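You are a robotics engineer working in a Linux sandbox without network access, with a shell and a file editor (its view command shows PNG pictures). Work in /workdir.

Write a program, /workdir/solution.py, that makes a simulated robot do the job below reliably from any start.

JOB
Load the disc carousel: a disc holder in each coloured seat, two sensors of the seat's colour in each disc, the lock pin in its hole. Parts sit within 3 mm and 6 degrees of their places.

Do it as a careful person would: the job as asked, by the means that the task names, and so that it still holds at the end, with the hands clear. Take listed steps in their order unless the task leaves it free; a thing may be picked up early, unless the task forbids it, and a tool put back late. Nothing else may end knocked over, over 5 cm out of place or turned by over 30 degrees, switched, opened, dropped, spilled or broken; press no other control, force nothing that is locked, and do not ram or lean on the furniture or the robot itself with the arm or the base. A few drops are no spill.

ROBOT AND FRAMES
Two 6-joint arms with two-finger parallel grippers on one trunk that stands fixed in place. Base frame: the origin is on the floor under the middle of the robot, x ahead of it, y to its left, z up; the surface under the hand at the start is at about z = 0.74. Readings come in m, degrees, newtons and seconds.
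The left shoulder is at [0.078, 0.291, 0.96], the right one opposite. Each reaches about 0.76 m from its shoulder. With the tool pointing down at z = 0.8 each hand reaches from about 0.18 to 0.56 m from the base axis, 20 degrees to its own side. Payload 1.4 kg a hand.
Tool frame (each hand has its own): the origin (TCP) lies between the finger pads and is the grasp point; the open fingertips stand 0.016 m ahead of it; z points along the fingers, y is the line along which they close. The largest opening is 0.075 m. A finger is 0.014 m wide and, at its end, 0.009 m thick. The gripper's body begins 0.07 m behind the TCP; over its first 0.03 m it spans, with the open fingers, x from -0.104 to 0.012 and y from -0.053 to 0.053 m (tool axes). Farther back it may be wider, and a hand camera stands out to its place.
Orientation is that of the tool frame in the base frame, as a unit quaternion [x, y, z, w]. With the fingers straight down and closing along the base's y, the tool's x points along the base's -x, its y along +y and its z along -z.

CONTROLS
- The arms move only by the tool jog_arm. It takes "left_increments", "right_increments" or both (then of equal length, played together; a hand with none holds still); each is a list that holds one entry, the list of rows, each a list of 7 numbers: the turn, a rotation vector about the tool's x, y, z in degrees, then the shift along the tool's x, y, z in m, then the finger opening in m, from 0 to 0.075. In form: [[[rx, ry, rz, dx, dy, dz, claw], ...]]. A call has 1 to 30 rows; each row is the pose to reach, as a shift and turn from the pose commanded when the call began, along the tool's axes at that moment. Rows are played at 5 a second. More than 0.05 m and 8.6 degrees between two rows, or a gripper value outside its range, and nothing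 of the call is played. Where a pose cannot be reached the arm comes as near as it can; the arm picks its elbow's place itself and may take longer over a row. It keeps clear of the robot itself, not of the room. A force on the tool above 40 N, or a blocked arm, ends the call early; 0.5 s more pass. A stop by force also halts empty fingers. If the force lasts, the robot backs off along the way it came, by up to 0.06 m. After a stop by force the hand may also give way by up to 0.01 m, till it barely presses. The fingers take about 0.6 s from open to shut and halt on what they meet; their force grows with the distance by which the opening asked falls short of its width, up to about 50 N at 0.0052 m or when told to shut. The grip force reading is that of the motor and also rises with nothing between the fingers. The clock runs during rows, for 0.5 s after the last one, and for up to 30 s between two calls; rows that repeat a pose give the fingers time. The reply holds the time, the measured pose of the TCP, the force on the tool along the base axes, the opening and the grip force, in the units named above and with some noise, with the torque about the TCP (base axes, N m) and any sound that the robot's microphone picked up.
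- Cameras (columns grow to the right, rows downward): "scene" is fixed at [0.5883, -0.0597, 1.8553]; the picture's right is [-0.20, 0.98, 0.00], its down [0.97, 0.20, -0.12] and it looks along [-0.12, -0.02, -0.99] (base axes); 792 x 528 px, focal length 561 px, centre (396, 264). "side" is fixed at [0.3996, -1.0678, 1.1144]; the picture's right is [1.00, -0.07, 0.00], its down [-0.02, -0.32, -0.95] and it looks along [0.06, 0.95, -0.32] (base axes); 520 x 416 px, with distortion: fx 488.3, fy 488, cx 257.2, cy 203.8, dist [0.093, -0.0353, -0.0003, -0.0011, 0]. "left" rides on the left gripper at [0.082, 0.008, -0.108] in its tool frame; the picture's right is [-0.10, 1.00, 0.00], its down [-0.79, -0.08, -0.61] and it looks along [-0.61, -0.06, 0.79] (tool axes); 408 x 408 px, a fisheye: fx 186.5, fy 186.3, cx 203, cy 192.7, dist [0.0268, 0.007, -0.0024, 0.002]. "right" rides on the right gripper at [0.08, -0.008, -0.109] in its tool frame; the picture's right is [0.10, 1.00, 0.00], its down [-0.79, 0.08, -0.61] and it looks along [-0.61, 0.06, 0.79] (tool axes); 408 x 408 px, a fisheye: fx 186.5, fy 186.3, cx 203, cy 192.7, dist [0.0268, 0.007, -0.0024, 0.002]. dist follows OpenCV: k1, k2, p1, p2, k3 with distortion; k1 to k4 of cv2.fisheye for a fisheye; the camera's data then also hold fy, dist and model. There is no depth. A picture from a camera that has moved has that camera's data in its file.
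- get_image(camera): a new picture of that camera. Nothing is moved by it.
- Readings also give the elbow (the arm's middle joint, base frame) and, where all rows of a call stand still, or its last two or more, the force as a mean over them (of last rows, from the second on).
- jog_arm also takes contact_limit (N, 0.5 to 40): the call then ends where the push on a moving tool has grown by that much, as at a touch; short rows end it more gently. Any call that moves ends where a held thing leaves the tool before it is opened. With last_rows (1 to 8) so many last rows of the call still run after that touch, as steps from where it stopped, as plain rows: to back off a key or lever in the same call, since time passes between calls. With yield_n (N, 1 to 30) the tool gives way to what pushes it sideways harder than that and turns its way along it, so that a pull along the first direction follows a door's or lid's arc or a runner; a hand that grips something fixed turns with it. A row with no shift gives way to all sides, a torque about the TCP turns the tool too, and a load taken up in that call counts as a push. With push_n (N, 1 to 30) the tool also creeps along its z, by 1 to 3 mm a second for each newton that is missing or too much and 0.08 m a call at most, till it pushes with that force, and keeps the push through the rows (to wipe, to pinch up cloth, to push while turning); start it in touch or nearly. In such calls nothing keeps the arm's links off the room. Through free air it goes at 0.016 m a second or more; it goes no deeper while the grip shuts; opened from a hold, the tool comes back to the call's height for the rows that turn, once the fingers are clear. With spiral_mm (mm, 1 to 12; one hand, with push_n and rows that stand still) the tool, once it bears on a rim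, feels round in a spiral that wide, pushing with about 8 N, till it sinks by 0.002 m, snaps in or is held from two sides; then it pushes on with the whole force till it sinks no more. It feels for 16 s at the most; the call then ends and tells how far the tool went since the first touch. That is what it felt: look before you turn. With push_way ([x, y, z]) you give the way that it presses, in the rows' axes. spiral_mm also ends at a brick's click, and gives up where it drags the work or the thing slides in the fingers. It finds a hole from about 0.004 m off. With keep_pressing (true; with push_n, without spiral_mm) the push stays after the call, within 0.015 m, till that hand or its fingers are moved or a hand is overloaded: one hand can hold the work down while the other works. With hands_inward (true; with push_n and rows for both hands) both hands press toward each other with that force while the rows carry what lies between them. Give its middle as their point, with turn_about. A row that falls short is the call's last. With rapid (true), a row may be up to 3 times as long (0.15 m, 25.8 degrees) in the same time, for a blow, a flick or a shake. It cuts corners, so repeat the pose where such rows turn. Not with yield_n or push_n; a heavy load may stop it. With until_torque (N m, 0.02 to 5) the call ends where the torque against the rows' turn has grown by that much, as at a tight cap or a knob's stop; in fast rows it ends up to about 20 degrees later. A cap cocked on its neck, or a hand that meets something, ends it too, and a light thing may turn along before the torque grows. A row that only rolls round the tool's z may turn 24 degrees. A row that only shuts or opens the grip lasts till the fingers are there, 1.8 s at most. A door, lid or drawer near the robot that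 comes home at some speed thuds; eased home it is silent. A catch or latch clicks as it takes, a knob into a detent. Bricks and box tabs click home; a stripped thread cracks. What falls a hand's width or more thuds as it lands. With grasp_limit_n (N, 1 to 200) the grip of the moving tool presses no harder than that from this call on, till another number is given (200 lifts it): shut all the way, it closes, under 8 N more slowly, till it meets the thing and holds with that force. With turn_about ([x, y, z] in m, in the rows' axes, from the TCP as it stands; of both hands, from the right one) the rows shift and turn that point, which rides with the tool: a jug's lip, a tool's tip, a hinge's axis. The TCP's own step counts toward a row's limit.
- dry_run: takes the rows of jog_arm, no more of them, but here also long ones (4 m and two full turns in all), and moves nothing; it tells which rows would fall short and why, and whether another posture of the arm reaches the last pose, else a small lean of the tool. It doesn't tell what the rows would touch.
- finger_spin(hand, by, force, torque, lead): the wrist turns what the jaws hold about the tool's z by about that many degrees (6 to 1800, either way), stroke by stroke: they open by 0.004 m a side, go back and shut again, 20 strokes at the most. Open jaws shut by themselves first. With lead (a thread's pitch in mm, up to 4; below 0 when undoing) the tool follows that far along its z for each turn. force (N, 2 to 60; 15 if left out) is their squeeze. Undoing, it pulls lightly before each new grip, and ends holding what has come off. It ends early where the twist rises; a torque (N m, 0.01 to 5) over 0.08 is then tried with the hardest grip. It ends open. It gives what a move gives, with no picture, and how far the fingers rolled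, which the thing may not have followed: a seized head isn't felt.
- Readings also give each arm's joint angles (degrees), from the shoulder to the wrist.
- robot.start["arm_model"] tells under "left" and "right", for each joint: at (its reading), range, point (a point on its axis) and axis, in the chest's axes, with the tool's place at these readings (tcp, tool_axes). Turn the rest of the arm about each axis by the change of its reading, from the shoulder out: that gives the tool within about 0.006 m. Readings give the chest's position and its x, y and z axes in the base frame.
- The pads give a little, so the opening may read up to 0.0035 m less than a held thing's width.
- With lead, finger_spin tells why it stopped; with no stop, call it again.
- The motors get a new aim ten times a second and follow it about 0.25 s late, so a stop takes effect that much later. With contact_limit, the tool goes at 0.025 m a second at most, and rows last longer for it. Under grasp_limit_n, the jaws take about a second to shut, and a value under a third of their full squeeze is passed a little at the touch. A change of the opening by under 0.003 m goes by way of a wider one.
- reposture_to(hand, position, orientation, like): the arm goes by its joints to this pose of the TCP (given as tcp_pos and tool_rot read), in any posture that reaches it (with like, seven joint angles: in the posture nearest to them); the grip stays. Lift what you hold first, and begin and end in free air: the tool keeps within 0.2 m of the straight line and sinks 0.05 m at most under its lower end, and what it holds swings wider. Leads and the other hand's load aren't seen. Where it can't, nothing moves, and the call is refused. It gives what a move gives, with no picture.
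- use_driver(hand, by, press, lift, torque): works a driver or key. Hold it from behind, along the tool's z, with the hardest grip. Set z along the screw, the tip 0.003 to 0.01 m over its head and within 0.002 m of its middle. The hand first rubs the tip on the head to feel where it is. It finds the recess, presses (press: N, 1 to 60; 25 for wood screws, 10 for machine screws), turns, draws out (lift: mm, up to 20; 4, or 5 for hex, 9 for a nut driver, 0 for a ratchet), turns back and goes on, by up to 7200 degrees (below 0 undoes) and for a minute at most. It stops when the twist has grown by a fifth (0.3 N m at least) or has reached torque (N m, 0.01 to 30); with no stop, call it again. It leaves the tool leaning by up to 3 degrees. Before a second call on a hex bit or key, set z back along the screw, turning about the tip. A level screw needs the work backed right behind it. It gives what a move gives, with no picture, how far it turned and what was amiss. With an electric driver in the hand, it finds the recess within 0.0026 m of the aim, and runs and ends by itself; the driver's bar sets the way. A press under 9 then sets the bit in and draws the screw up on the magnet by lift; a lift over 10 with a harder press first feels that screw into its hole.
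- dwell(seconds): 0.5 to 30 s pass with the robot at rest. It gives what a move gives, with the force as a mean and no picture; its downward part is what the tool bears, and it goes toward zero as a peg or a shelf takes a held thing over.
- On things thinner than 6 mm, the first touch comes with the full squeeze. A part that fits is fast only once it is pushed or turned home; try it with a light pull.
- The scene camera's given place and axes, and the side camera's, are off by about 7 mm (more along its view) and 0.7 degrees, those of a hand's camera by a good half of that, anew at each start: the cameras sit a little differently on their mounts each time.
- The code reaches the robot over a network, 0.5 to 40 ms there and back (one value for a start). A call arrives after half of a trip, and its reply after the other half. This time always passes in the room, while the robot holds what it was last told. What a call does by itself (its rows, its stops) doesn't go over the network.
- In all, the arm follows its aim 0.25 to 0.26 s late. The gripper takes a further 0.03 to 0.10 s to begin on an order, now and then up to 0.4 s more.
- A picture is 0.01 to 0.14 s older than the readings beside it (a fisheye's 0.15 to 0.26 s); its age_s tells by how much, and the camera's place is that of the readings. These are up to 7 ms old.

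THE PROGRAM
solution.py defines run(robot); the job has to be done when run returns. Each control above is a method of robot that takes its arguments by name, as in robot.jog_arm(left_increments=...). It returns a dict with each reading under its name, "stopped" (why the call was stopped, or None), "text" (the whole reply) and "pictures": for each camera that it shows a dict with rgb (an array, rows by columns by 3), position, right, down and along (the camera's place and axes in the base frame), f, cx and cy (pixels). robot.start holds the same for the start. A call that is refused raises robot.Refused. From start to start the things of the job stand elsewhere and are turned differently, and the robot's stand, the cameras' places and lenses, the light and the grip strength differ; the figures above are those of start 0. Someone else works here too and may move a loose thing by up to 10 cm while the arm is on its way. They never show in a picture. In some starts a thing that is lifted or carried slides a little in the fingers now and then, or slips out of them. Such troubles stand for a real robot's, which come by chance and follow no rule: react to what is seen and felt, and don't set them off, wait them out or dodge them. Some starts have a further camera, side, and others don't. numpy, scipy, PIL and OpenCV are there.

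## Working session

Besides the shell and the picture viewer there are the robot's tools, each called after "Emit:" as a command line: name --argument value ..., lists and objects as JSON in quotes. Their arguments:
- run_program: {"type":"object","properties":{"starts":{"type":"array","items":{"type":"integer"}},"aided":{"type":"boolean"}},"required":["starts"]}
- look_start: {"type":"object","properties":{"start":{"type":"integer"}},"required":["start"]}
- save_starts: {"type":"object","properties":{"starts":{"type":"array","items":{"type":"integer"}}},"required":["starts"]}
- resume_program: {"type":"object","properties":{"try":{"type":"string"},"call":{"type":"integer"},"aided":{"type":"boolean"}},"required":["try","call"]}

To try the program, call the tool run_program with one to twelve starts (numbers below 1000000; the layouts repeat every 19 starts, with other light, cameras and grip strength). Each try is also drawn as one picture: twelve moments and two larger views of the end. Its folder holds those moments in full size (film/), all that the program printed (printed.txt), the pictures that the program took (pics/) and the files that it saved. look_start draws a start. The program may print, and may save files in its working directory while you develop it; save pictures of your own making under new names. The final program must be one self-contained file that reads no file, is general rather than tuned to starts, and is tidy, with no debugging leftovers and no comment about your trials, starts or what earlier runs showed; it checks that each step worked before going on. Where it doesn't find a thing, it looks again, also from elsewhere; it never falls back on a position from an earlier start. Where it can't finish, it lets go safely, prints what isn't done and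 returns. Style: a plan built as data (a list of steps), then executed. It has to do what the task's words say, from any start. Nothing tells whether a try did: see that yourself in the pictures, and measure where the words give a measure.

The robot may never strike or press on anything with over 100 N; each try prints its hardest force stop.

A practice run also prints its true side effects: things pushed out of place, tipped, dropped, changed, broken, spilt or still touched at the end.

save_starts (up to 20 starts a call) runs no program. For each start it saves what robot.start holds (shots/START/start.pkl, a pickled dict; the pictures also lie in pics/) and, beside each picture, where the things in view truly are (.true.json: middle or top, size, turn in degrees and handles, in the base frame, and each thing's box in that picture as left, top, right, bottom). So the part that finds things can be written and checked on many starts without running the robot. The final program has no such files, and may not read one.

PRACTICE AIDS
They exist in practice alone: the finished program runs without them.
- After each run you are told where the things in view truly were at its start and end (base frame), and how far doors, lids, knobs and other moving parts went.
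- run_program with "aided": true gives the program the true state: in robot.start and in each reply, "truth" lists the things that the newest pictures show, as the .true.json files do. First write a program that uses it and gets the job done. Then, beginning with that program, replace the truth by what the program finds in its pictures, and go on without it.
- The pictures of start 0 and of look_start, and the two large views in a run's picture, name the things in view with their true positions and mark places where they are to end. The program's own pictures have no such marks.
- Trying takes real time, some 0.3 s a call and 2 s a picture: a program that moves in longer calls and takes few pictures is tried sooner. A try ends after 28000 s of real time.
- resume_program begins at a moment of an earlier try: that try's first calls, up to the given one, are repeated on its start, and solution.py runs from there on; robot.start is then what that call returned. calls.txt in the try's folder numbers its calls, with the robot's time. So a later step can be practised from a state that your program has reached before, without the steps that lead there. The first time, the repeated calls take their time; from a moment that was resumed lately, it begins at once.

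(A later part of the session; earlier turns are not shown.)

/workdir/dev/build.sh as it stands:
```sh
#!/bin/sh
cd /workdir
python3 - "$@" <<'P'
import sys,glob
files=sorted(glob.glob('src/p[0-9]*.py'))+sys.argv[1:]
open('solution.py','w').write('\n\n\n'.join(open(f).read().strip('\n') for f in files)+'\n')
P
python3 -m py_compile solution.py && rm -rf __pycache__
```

```bash
cd /workdir && cat src/p3_arm.py
```

```text
# ---------------------------------------------------------------- arms

# With its elbow nearly straight an arm doesn't follow its commands.
LEAST_BEND = 22 * DEG


class Chain:
    """One arm's six joints in the base frame, as its motors read them."""

    JOINTS = [0, 1, 3, 4, 5, 6]
    UPRIGHT = np.array([0, 0, 90, 90, 90, 0]) * DEG

    def __init__(self, start, side):
        model = start["arm_model"][side]
        chest = pose(np.array(start["chest axes"]).T, start["chest position"])
        self.limits = np.radians(model["range"])[self.JOINTS]
        self.first = self.zero = np.radians(model["at"])[self.JOINTS]
        self.points = moved(chest, np.array(model["point"])[self.JOINTS])
        self.axes = unit(np.array(model["axis"])[self.JOINTS]) @ chest[:3, :3].T
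        self.tool = chest @ pose(Rotation.from_matrix(np.array(model["tool_axes"]).T).as_matrix(), model["tcp"])
        self.tool, self.points, self.axes = self.links(self.UPRIGHT)
        self.zero = self.UPRIGHT
        self.signs = np.sign(self.axes[range(6), [2, 1, 1, 1, 0, 2]])

    def links(self, joints):
        """The tool's frame, and each joint's point and axis."""
        frame, points, axes = pose(position=0 * joints[..., :3]), [], []
        for k, (point, axis) in enumerate(zip(self.points, self.axes)):
            points.append(frame[..., :3, :3] @ point + frame[..., :3, 3])
            axes.append(frame[..., :3, :3] @ axis)
            rotation = turn(axis, joints[..., k] - self.zero[k])
            frame = frame @ pose(rotation, point - rotation @ point)
        return frame @ self.tool, np.stack(points, -2), np.stack(axes, -2)

    def forward(self, joints):
        return self.links(joints)[0]

    def solve(self, tool):
        """The joints for tool frames."""
        def planar(vector):
            return vector[..., 0] - 1j * vector[..., 2]

        points = self.points
        rotation = tool[..., :3, :3] @ self.tool[:3, :3].T
        wrist_at_zero = np.r_[points[5, :2], points[4, 2]]
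        wrist = tool[..., :3, 3] - rotation @ (self.tool[:3, 3] - wrist_at_zero) - points[0]
        swing = np.arctan2(wrist[..., 1], wrist[..., 0])
        rest = turn(Z, -swing) @ rotation
        pitch = np.arctan2(rest[..., 0, 2], rest[..., 2, 2])
        lean = -np.arcsin(np.clip(rest[..., 1, 2], -1, 1))
        roll = np.arctan2(rest[..., 1, 0], rest[..., 1, 1])
        span = (np.hypot(wrist[..., 0], wrist[..., 1]) - 1j * wrist[..., 2] - planar(points[1] - points[0])
                - planar(wrist_at_zero - points[3]) * np.exp(1j * pitch))
        upper, fore = planar(points[2] - points[1]), planar(points[3] - points[2])
        bend = np.arccos(np.clip((abs(span) ** 2 - abs(upper) ** 2 - abs(fore) ** 2) / (2 * abs(upper * fore)), -1, 1))
        elbow = bend - np.angle(fore / upper)
        shoulder = np.angle(span / (upper + fore * np.exp(1j * elbow)))
        return self.UPRIGHT + self.signs * np.stack([swing, shoulder, elbow, pitch - shoulder - elbow, lean, roll], -1)

    def trunk_gaps(self, joints):
        """How much nearer to itself the robot lets the hand come."""
        tool, points, _ = self.links(joints)
        centres = moved(tool, HAND_BALLS[:, :3])
        beyond = np.abs(centres - TRUNK_CENTRE) - TRUNK_HALF
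        plate = np.linalg.norm(np.maximum(beyond, 0), axis=-1) + np.minimum(beyond.max(-1), 0)
        offsets, upper = centres - points[..., 1:2, :], unit(points[..., 2:3, :] - points[..., 1:2, :])
        arm = np.linalg.norm(offsets - np.maximum((offsets * upper).sum(-1, keepdims=True), 0) * upper, axis=-1)
        return (np.minimum(plate, arm - ARM_RADIUS) - HAND_BALLS[:, 3]).min(-1)

    def weight(self, joints):
        """The torque of the arm's own weight on each joint, roughly."""
        tool, points, axes = self.links(joints)
        centres = [(points[..., k, :] + points[..., k + 1, :]) / 2 for k in (1, 2, 3)]
        centres += [points[..., 5, :], tool[..., :3, :3] @ (-0.044, 0, -0.09) + tool[..., :3, 3]]
        torques = np.zeros(joints.shape)
        for link, (centre, mass) in enumerate(zip(centres, (1.2, 1.0, 0.45, 0.4, 0.6)), 1):
            levers = np.cross(centre[..., None, :] - points, -9.81 * mass * Z)
            torques += (axes * levers).sum(-1) * (np.arange(6) <= link)
        return torques


class Calibration:
    """Where an arm's camera truly is for given readings, learnt from views of the seats."""

    # Six numbers each: base, joint offsets, sag per N m, play by weight, play by motion, camera.
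    MEAN = np.array([[0, 0, 0, 0, 0, 0], [0, 0, 0, 0, 0, 0], [0, 0.05, 0.07, 0.4, 0.65, 0],
                     [0, 0, 0, 0.15, 0.05, 0], [0.14, 0.07, 0.03, 0.03, 0.08, 0.04], [0, 0, 0, 0, 0, 0]]) * DEG
    SPREAD = np.array([[25 * MM, 25 * MM, 8 * MM, 0.3 * DEG, 0.3 * DEG, 2.5 * DEG],
                       np.array([0, 2, 2, 2, 2, 2]) * DEG, np.array([0, 0.05, 0.08, 0.25, 0.4, 0]) * DEG,
                       np.array([0, 0, 0, 0.15, 0.1, 0]) * DEG, np.full(6, 0.05 * DEG),
                       [5 * MM, 5 * MM, 5 * MM, 0.8 * DEG, 0.8 * DEG, 0.8 * DEG]])
    SCATTER = np.array([0.35 * MM] * 3 + [0.07 * DEG] * 3)

    def __init__(self, chain, mount, carousel):
        self.chain, self.mount, self.carousel = chain, mount, carousel
        self.state, self.covariance, self.views = np.zeros(36), np.eye(36), []

    def terms(self, state):
        return np.moveaxis(self.MEAN + self.SPREAD * state.reshape(state.shape[:-1] + (6, 6)), -2, 0)

    @property
    def play(self):
        return np.maximum(self.terms(self.state)[4], 0.01 * DEG)

    def ends(self, terms):
        """The base frame in the carousel's, and the camera's frame in the tool's."""
        shoulder = pose(position=self.chain.points[0])
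        return inverse(self.carousel) @ shoulder @ nudge(terms[0]) @ inverse(shoulder), self.mount @ nudge(terms[5])

    def droop(self, joints, terms):
        weight = self.chain.weight(joints)
        return terms[1] + terms[2] * weight + terms[3] * np.tanh(weight / 0.1)

    def camera(self, joints, slack, state=None):
        terms = self.terms(self.state if state is None else state)
        base, eye = self.ends(terms)
        return base @ self.chain.forward(joints + self.droop(joints, terms) - terms[4] * slack) @ eye

    def joints(self, cameras):
        """The readings for camera frames, and how far they stay from a limit or a straight elbow."""
        terms = self.terms(self.state)
        base, eye = self.ends(terms)
        true = self.chain.solve(inverse(base) @ cameras @ inverse(eye))
        joints = true - self.droop(true - terms[1], terms)
        room = np.minimum(joints - self.chain.limits[:, 0], self.chain.limits[:, 1] - joints).min(-1)
        return joints, np.minimum(room, (np.minimum(true[..., 2], joints[..., 2]) - LEAST_BEND) / 2)

    def misses(self, joints, slack, cameras):
        """How far the model is from camera frames, and the slopes of that."""
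        states = self.state + np.vstack([np.zeros(36), 1e-4 * np.eye(36)])
        misses = steps_of(inverse(cameras) @ self.camera(joints, slack, states[:, None]))
        return misses[0], np.moveaxis(misses[1:] - misses[0], 0, -1) / 1e-4

    def spread(self, joints, slack):
        """The square root of the camera frame's covariance."""
        slopes = self.misses(joints[None], slack[None], self.camera(joints, slack)[None])[1][0]
        return np.linalg.cholesky(slopes @ self.covariance @ slopes.T + np.diag((1.5 * self.SCATTER) ** 2))

    def learn(self, joints, slack, camera, information):
        noise = np.linalg.inv(information + np.eye(6)) + np.diag(self.SCATTER ** 2)
        self.views.append((joints, slack, camera, np.linalg.inv(np.linalg.cholesky(noise))))
        joints, slack, cameras, whiten = map(np.array, zip(*self.views))
        for _ in range(3):
            misses, slopes = self.misses(joints, slack, cameras)
            misses, slopes = (whiten @ misses[..., None])[..., 0], whiten @ slopes
            trust = np.ones(len(misses))
            if len(misses) > 6:
                trust = (1 + (misses ** 2).sum(1) / 25) ** -0.5
            misses, slopes = (misses * trust[:, None]).ravel(), (slopes * trust[:, None, None]).reshape(-1, 36)
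            self.covariance = np.linalg.inv(slopes.T @ slopes + np.eye(36))
            self.state = self.state - self.covariance @ (slopes.T @ misses + self.state)


# The height at which a hand crosses the table, and its greatest distance from the shoulder then.
CRUISE, SWING = 0.18, 0.5


class Arm:
    """One arm with its gripper and camera. Its tool frames are true ones, in the carousel's frame."""

    # A moving joint trails its command by FRICTION, give or take JUMP. On turning back,
    # that changes by STICK for each degree.
    FRICTION = np.array([0.25, 0.8, 0.22, 0.36, 0.5, 0.44]) * DEG
    JUMP = np.array([0.03, 0.17, 0.15, 0.17, 0.22, 0.12]) * DEG
    STICK = np.array([1.2, 8.0, 3.0, 4.0, 5.0, 5.0])
    # A joint at rest starts to move at about this lead, and a small step errs by STEP_ERROR.
    BREAKAWAY = np.array([0.39, 1.1, 0.52, 0.52, 0.6, 0.5]) * DEG
    STEP_ERROR = np.array([0.06, 0.14, 0.16, 0.12, 0.09, 0.09]) * DEG
    SUBSETS = np.indices((2,) * 6).reshape(6, -1).T

    def __init__(self, robot, side):
        self.robot, self.side = robot, side
        self.outward = 1 if side == "left" else -1
        self.chain = Chain(robot.start, side)
        self.joints = self.command = self.chain.first
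        self.slack, self.breakaway = np.zeros(6), np.array([self.BREAKAWAY] * 2)
        self.opening, self.width = WIDEST, robot.start[side + "_width"]
        self.mount = inverse(self.chain.forward(self.joints)) @ camera_pose(robot.start["pictures"][side])
        self.model = Calibration(self.chain, self.mount, standing(0, 0, TABLE_HEIGHT))
        self.trim, self.bound_for, self.parked, self.held = np.eye(4), np.eye(4), False, None

    @property
    def tool(self):
        return self.trim @ self.model.camera(self.joints, self.slack) @ inverse(self.mount)

    @property
    def holding(self):
        return self.held is not None and self.width > 4 * MM

    @property
    def base(self):
        return inverse(self.model.carousel) @ pose(position=self.model.terms(self.model.state)[0][:3])

    @property
    def shoulder(self):
        return moved(self.base, self.chain.points[:1])[0]

    def reach(self, tools):
        """The joints for tool frames, and their margins."""
        return self.model.joints(inverse(self.trim) @ tools @ self.mount)

    def solids(self):
        """The whole arm, generously, as convex solids."""
        tool, points, _ = self.chain.links(self.joints)
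        cube = box_points((-65,) * 3, (65,) * 3, (2, 2, 2))
        links = [np.vstack([points[a] + cube, points[b] + cube]) for a, b in ((0, 2), (2, 3), (3, 5))]
        hand = moved(tool, box_points((-130, -80, -150), (130, 80, 40), (2, 2, 2)))
        return [moved(self.base, solid) for solid in links + [hand]]

    def note(self, joints):
        self.slack = np.clip(self.slack + (joints - self.joints) / self.model.play, -1, 1)
        self.joints = joints

    def read(self, reply):
        """Take the joints from a reply: its angles, refined by its finer reading of the tool."""
        joints = np.radians(reply[self.side + "_joint angles"])[Chain.JOINTS]
        told = pose(Rotation.from_quat(reply[self.side + "_tool_rot"]).as_matrix(), reply[self.side + "_tcp_pos"])
        misses = steps_of(inverse(told) @ self.chain.forward(joints + np.vstack([np.zeros(6), 1e-6 * np.eye(6)])))
        misses = misses / np.array([0.06 * MM] * 3 + [0.05 * DEG] * 3)
        slopes = (misses[1:] - misses[0]) / 1e-6
        self.note(joints - np.linalg.solve(slopes @ slopes.T + np.eye(6) / (0.04 * DEG) ** 2, slopes @ misses[0]))
        self.width = reply[self.side + "_width"]

    def send(self, commands):
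        """Play joint commands, a row each, with more rows between those that lie far apart."""
        rows, commands = [], np.clip(commands, *(self.chain.limits + (DEG / 2, -DEG / 2)).T)
        commands[:, 2] = np.maximum(commands[:, 2], LEAST_BEND - 2 * DEG)
        for start, end in zip([self.command, *commands], commands):
            for count in range(1, 200):
                frames = self.chain.forward(np.linspace(start, end, count + 1))
                steps = steps_of(inverse(frames[:-1]) @ frames[1:])
                if max(np.linalg.norm(steps[:, :3], axis=1).max() / 0.04,
                       np.linalg.norm(steps[:, 3:], axis=1).max() / (8.2 * DEG),
                       np.abs(end - start)[:3].max() / count / (6 * DEG)) < 1:
                    break
            rows.extend(np.linspace(start, end, count + 1)[1:])
        for first in range(0, len(rows), 30):
            batch = np.array(rows[first:first + 30])
            steps = steps_of(inverse(self.chain.forward(self.command)) @ self.chain.forward(batch))
            table = np.c_[steps[:, 3:] / DEG, steps[:, :3], np.full(len(batch), self.opening)]
            reply = self.robot.jog_arm(**{self.side + "_increments": [table.tolist()]})
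            self.command = batch[-1]
            self.read(reply)
            if reply["stopped"] or any(name.startswith(self.side + " hand out of reach") for name in reply):
                astray, self.command = np.abs(self.command - self.joints).max() > 3 * DEG, self.joints
                self.rest()
                if reply["stopped"] or astray:
                    raise Trouble(f"the {self.side} arm was stopped: {reply['stopped'] or 'out of reach'}")
        return reply

    def rest(self):
        """Make the arm's aim the place where it is; rows only ever tell it changes of its aim."""
        tool = self.chain.forward(self.joints)
        try:
            reply = self.robot.reposture_to(hand=self.side, position=tool[:3, 3].tolist(),
                                            orientation=Rotation.from_matrix(tool[:3, :3]).as_quat().tolist(),
                                            like=np.insert(self.joints / DEG, 2, 0).tolist())
        except self.robot.Refused:
            return
        self.command = self.joints
        self.read(reply)
        if reply["stopped"]:
            self.command = self.joints

    def follow(self, path):
        """Move along joint waypoints, leading each joint by its play and its friction."""
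        play, most = self.model.play, self.FRICTION + 2 * self.JUMP
        joints, slack, lag, commands = self.joints, self.slack, np.clip(self.command - self.joints, -most, most), []
        for goal in path:
            travel = goal - (joints - play * slack)
            moving = np.abs(travel) > self.JUMP / 2
            slack = np.where(moving, np.sign(travel), slack)
            step = np.where(moving, goal + play * slack - joints, 0)
            limit = np.maximum(self.FRICTION, np.sign(step) * lag - np.abs(step) / 2)
            lag = np.where(moving, np.clip(lag + self.STICK * step, -limit, limit), lag)
            joints = joints + step
            commands.append(joints + lag)
        return self.send(commands + commands[-1:])

    def line(self, goal, step=7 * MM):
        """Move the tool straight to a frame, by about one step a row."""
        start = self.tool
        change = steps_of(inverse(start) @ goal)
        count = max(1, round(np.linalg.norm(change[:3]) / step))
        path, margins = self.reach(start @ nudge(np.arange(1, count + 1)[:, None] / count * change))
        if margins.min() < -DEG:
            raise Trouble(f"the {self.side} arm can't reach")
        return self.follow(path)

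    def within_reach(self, tool, pull=0.0, margin=2 * DEG):
        """The frame itself or, tilted or drawn towards the shoulder, the nearest that can be reached."""
        outward = unit((tool[:3, 3] - self.shoulder) * (1, 1, 0))
        tilts, pulls = [grid.ravel() for grid in np.meshgrid(np.arange(-24, 31) * DEG, np.linspace(0, pull, 21))]
        frames = pose(turn(np.cross(outward, Z), tilts) @ tool[:3, :3], tool[:3, 3] - pulls[:, None] * outward)
        lack = np.maximum(margin - self.reach(frames)[1], 0)
        return self.off_trunk(frames[np.argmin(np.abs(tilts) + 5 * pulls + 20 * lack)])

    def off_trunk(self, tool):
        """The frame itself or, slid forward between the fingers, the nearest that stays clear of the robot."""
        ahead, across, shifts = self.base[:3, 0], tool[:3, 1], np.arange(40) * MM
        frames = pose(position=shifts[:, None] * unit(ahead - ahead @ across * across)) @ tool
        return frames[np.argmin(shifts + 10 * np.maximum(9 * MM - self.chain.trunk_gaps(self.reach(frames)[0]), 0))]

    def travel(self, goal):
        """Rise, swing over everything and come down to a frame."""
        def upright(frame):
            rise, heights = CRUISE - frame[2, 3], 3 * MM * np.arange(1, 9) ** 2
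            heights = [*heights[heights < rise], max(rise, 0)]
            return [frame] + [self.within_reach(lifted(frame, height), height / 3, min(height * 3, 4 * DEG))
                              for height in heights]

        up, (down, margins) = self.reach(np.array(upright(self.tool)))[0], self.reach(np.array(upright(goal)))
        self.bound_for = goal
        if margins.min() < -DEG:
            raise Trouble(f"the {self.side} arm can't reach")
        count = int(np.abs(down[-1] - up[-1]).max() / (20 * DEG)) + 2
        over = []
        for joints in np.linspace(up[-1], down[-1], count + 1)[1:-1]:
            frame = self.model.camera(joints, np.zeros(6)) @ inverse(self.mount)
            frame = lifted(frame, max(CRUISE - frame[2, 3], 0))
            offset = (frame[:3, 3] - self.shoulder) * (1, 1, 0)
            frame[:3, 3] -= unit(offset) * max(np.linalg.norm(offset) - SWING, 0)
            over.append(self.reach(self.within_reach(frame, 0.05, 4 * DEG))[0])
        self.parked = False
        self.follow([*up[1:], up[-1], *over, down[-1], *down[::-1]])
        self.rest()

    def station(self, position, turned=0.0, tilt=0.0):
        """A frame to look or wait from, turned from the shoulder's bearing; it leans towards a position too near."""
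        offset = (position - self.shoulder)[:2]
        bearing, distance = np.arctan2(offset[1], offset[0]), np.linalg.norm(offset)
        place = self.shoulder[:2] + offset * np.clip(distance, 0.28, 0.58) / distance
        tilt -= np.arctan2(max(0.28 - distance, 0), 0.2)
        return self.within_reach(pose(pointing(bearing + turned, tilt), (*place, position[2])), 0.15, 4 * DEG)

    def park(self):
        if not self.parked:
            aside = self.model.carousel[:3, :3].T @ (0.12, 0.26 * self.outward, 0)
            self.travel(self.station(self.shoulder * (1, 1, 0) + aside + 0.23 * Z))
            self.parked = True

    def miss(self, goal, point=PAD):
        """How far a point of the tool is from where it is at a frame."""
        return (moved(self.tool, point[None]) - moved(goal, point[None]))[0]

    def inch(self, steps, rows=1):
        """Turn joints by small steps: a short lead breaks their friction, then all are left at ease."""
        start, way = self.joints, np.sign(steps)
        end = start + steps + self.model.play * (way - self.slack) * np.abs(way)
        lead = way * self.breakaway[(way > 0).astype(int), range(6)]
        self.send([*(np.linspace(start, end, rows + 1)[1:] + lead), end + lead, end])
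        return (end - self.joints) * way

    def slopes(self, goal, point):
        """How far a point of the tool and its axes are from a goal, and how each joint changes that."""
        probes = self.joints - self.model.play * self.slack + np.vstack([np.zeros(6), 1e-5 * np.eye(6)])
        tools = self.trim @ self.model.camera(probes, 0) @ inverse(self.mount)
        misses = np.c_[moved(tools, point[None])[:, 0] - moved(goal, point[None]),
                       steps_of(tools @ inverse(goal))[:, 3:]]
        return misses[0], (misses[1:] - misses[0]) / 1e-5

    def dip(self, drop, point=PAD):
        """Lower a point of the tool by the shoulder alone: its arc is exact, as the other joints stick."""
        self.inch(np.eye(6)[1] * -drop / self.slopes(self.tool, point)[1][1, 2], rows=2)

    def settle(self, goal, leeway, point=PAD, over=0.0, rounds=8):
        """Bring a point of the tool to its goal, within a leeway aside, in height and in angle.

        With over, it stays that high over the goal, at the place from which a dip leads there.
        Every joint that moves adds its own error, so as few are moved as will do.
        """
        leeway = np.repeat(leeway, (2, 1, 3))
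        for _ in range(rounds):
            miss, slopes = self.slopes(goal, point)
            if over:
                arc = slopes[1] / slopes[1, 2] - np.eye(6)[2]
                miss, slopes = miss - miss[2] * arc - over * np.eye(6)[2], slopes - slopes[:, 2:3] * arc
            miss, slopes = miss / leeway, slopes / leeway
            if max(np.linalg.norm(miss[:2]), abs(miss[2]), np.linalg.norm(miss[3:])) < 1:
                return True
            steps = -miss @ np.linalg.pinv(self.SUBSETS[1:, :, None] * slopes)
            steps /= np.maximum(np.abs(steps).max(1, keepdims=True) / (1.5 * DEG), 1)
            errors = (self.STEP_ERROR ** 2 * self.SUBSETS[1:] + (steps / 6) ** 2) @ (slopes ** 2).sum(1)
            step = (steps * self.SUBSETS[1:])[(((miss + steps @ slopes) ** 2).sum(1) + errors).argmin()]
            shortfalls = self.inch(step)
            learnt = self.breakaway + np.array([step < 0, step > 0]) * shortfalls / 4
            self.breakaway = np.clip(learnt, 0.4 * self.BREAKAWAY, 2 * self.BREAKAWAY)
        return False

    def press(self, drop, shake=0.0):
        """Press straight down; shaking to and fro lets a part slip off a ledge."""
        sways = turn(Z, np.arange(9) * 160 * DEG) @ (shake * X) if shake else np.zeros((0, 3))
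        offsets = np.vstack([-drop / 2 * Z, np.repeat(sways, 2, 0) - drop * Z, -drop * Z])
        self.follow(self.reach(pose(position=offsets) @ self.tool)[0])

    def grip(self, opening):
        self.opening = float(np.clip(opening, 0, WIDEST))
        return self.send([self.command])

    def look(self, fitted):
        """Take a picture, and fit the camera's frame to the seats that show in it."""
        self.send([self.joints] * 2)
        picture = self.robot.get_image(camera=self.side)["pictures"][self.side]
        view = View(picture, self.model.camera(self.joints, self.slack))
        spread = self.model.spread(self.joints, self.slack)
        tool = view.frame @ inverse(self.mount)
        view.hidden = view.border | cv2.dilate(view.cover(hand_solids(tool, self.width)), np.ones((3, 3)))
        back, middle, rim = map(view.cover, moved(self.base, TRUNK_TILES))
        view.hidden |= back | middle
        view.hidden |= dark_within(view, rim)
        hidden = view.hidden | view.cover([part.solid for part in fitted])
        if self.held:
            hidden |= view.cover([moved(tool, self.held.solid)])
        guess, reaches = view.frame, (4, 3, 2, 1.5)
        if len(self.model.views) < 4:
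            view.frame = guess = inverse(find_seats(view, (0, 0), (0.2, 0.2), [0.0])) @ guess
            reaches = (10, 8, 6) + reaches
        sight = (view, hidden, lambda steps: inverse(guess @ nudge(steps)), seat_edges)
        fit = fit_edges([sight], spread, reaches)
        if fit.share < 0.7:
            wider = fit_edges([sight], np.array([4 * MM] * 3 + [0.8 * DEG] * 3), (10, 8, 6, 4, 3, 2, 1.5))
            if wider.matched > 40 and wider.share > max(fit.share + 0.15, 0.7):
                fit = wider
        view.located = fit.matched > 25 and fit.share > 0.55
        if view.located:
            view.frame = guess @ nudge(fit.steps)
            self.model.learn(self.joints, self.slack, view.frame, fit.information)
        else:
            view.frame = self.model.camera(self.joints, self.slack)
        self.trim = view.frame @ inverse(self.model.camera(self.joints, self.slack))
        return view

    def find_fingers(self, views, widths):
        """Fit the camera's place on the hand to the fingers' outline, seen at some widths."""
        _, guess = self.model.ends(self.model.terms(self.model.state))
        sights = [(view, view.border, lambda steps: inverse(guess @ nudge(steps)),
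                   lambda eye, width=width: finger_edges(width)) for view, width in zip(views, widths)]
        fit = fit_edges(sights, np.array([5 * MM] * 3 + [0.3 * DEG] * 3), (14, 14, 10, 10, 7, 5, 3, 2, 1.5))
        if fit.share < 0.65:
            raise Trouble(f"the {self.side} camera doesn't show the fingers")
        self.mount = guess @ nudge(fit.steps)
```

```bash
cd /workdir && sh dev/build.sh dev/wrap.py && tail -5 solution.py
```

```text
    try: _run(Logged(robot))
    except Exception: print(traceback.format_exc(limit=-4))
    finally:
        finish()
        print('real',round(time.time()-t),'in calls',round(sum(l[3] for l in LOG)),'calls',len(LOG))
```

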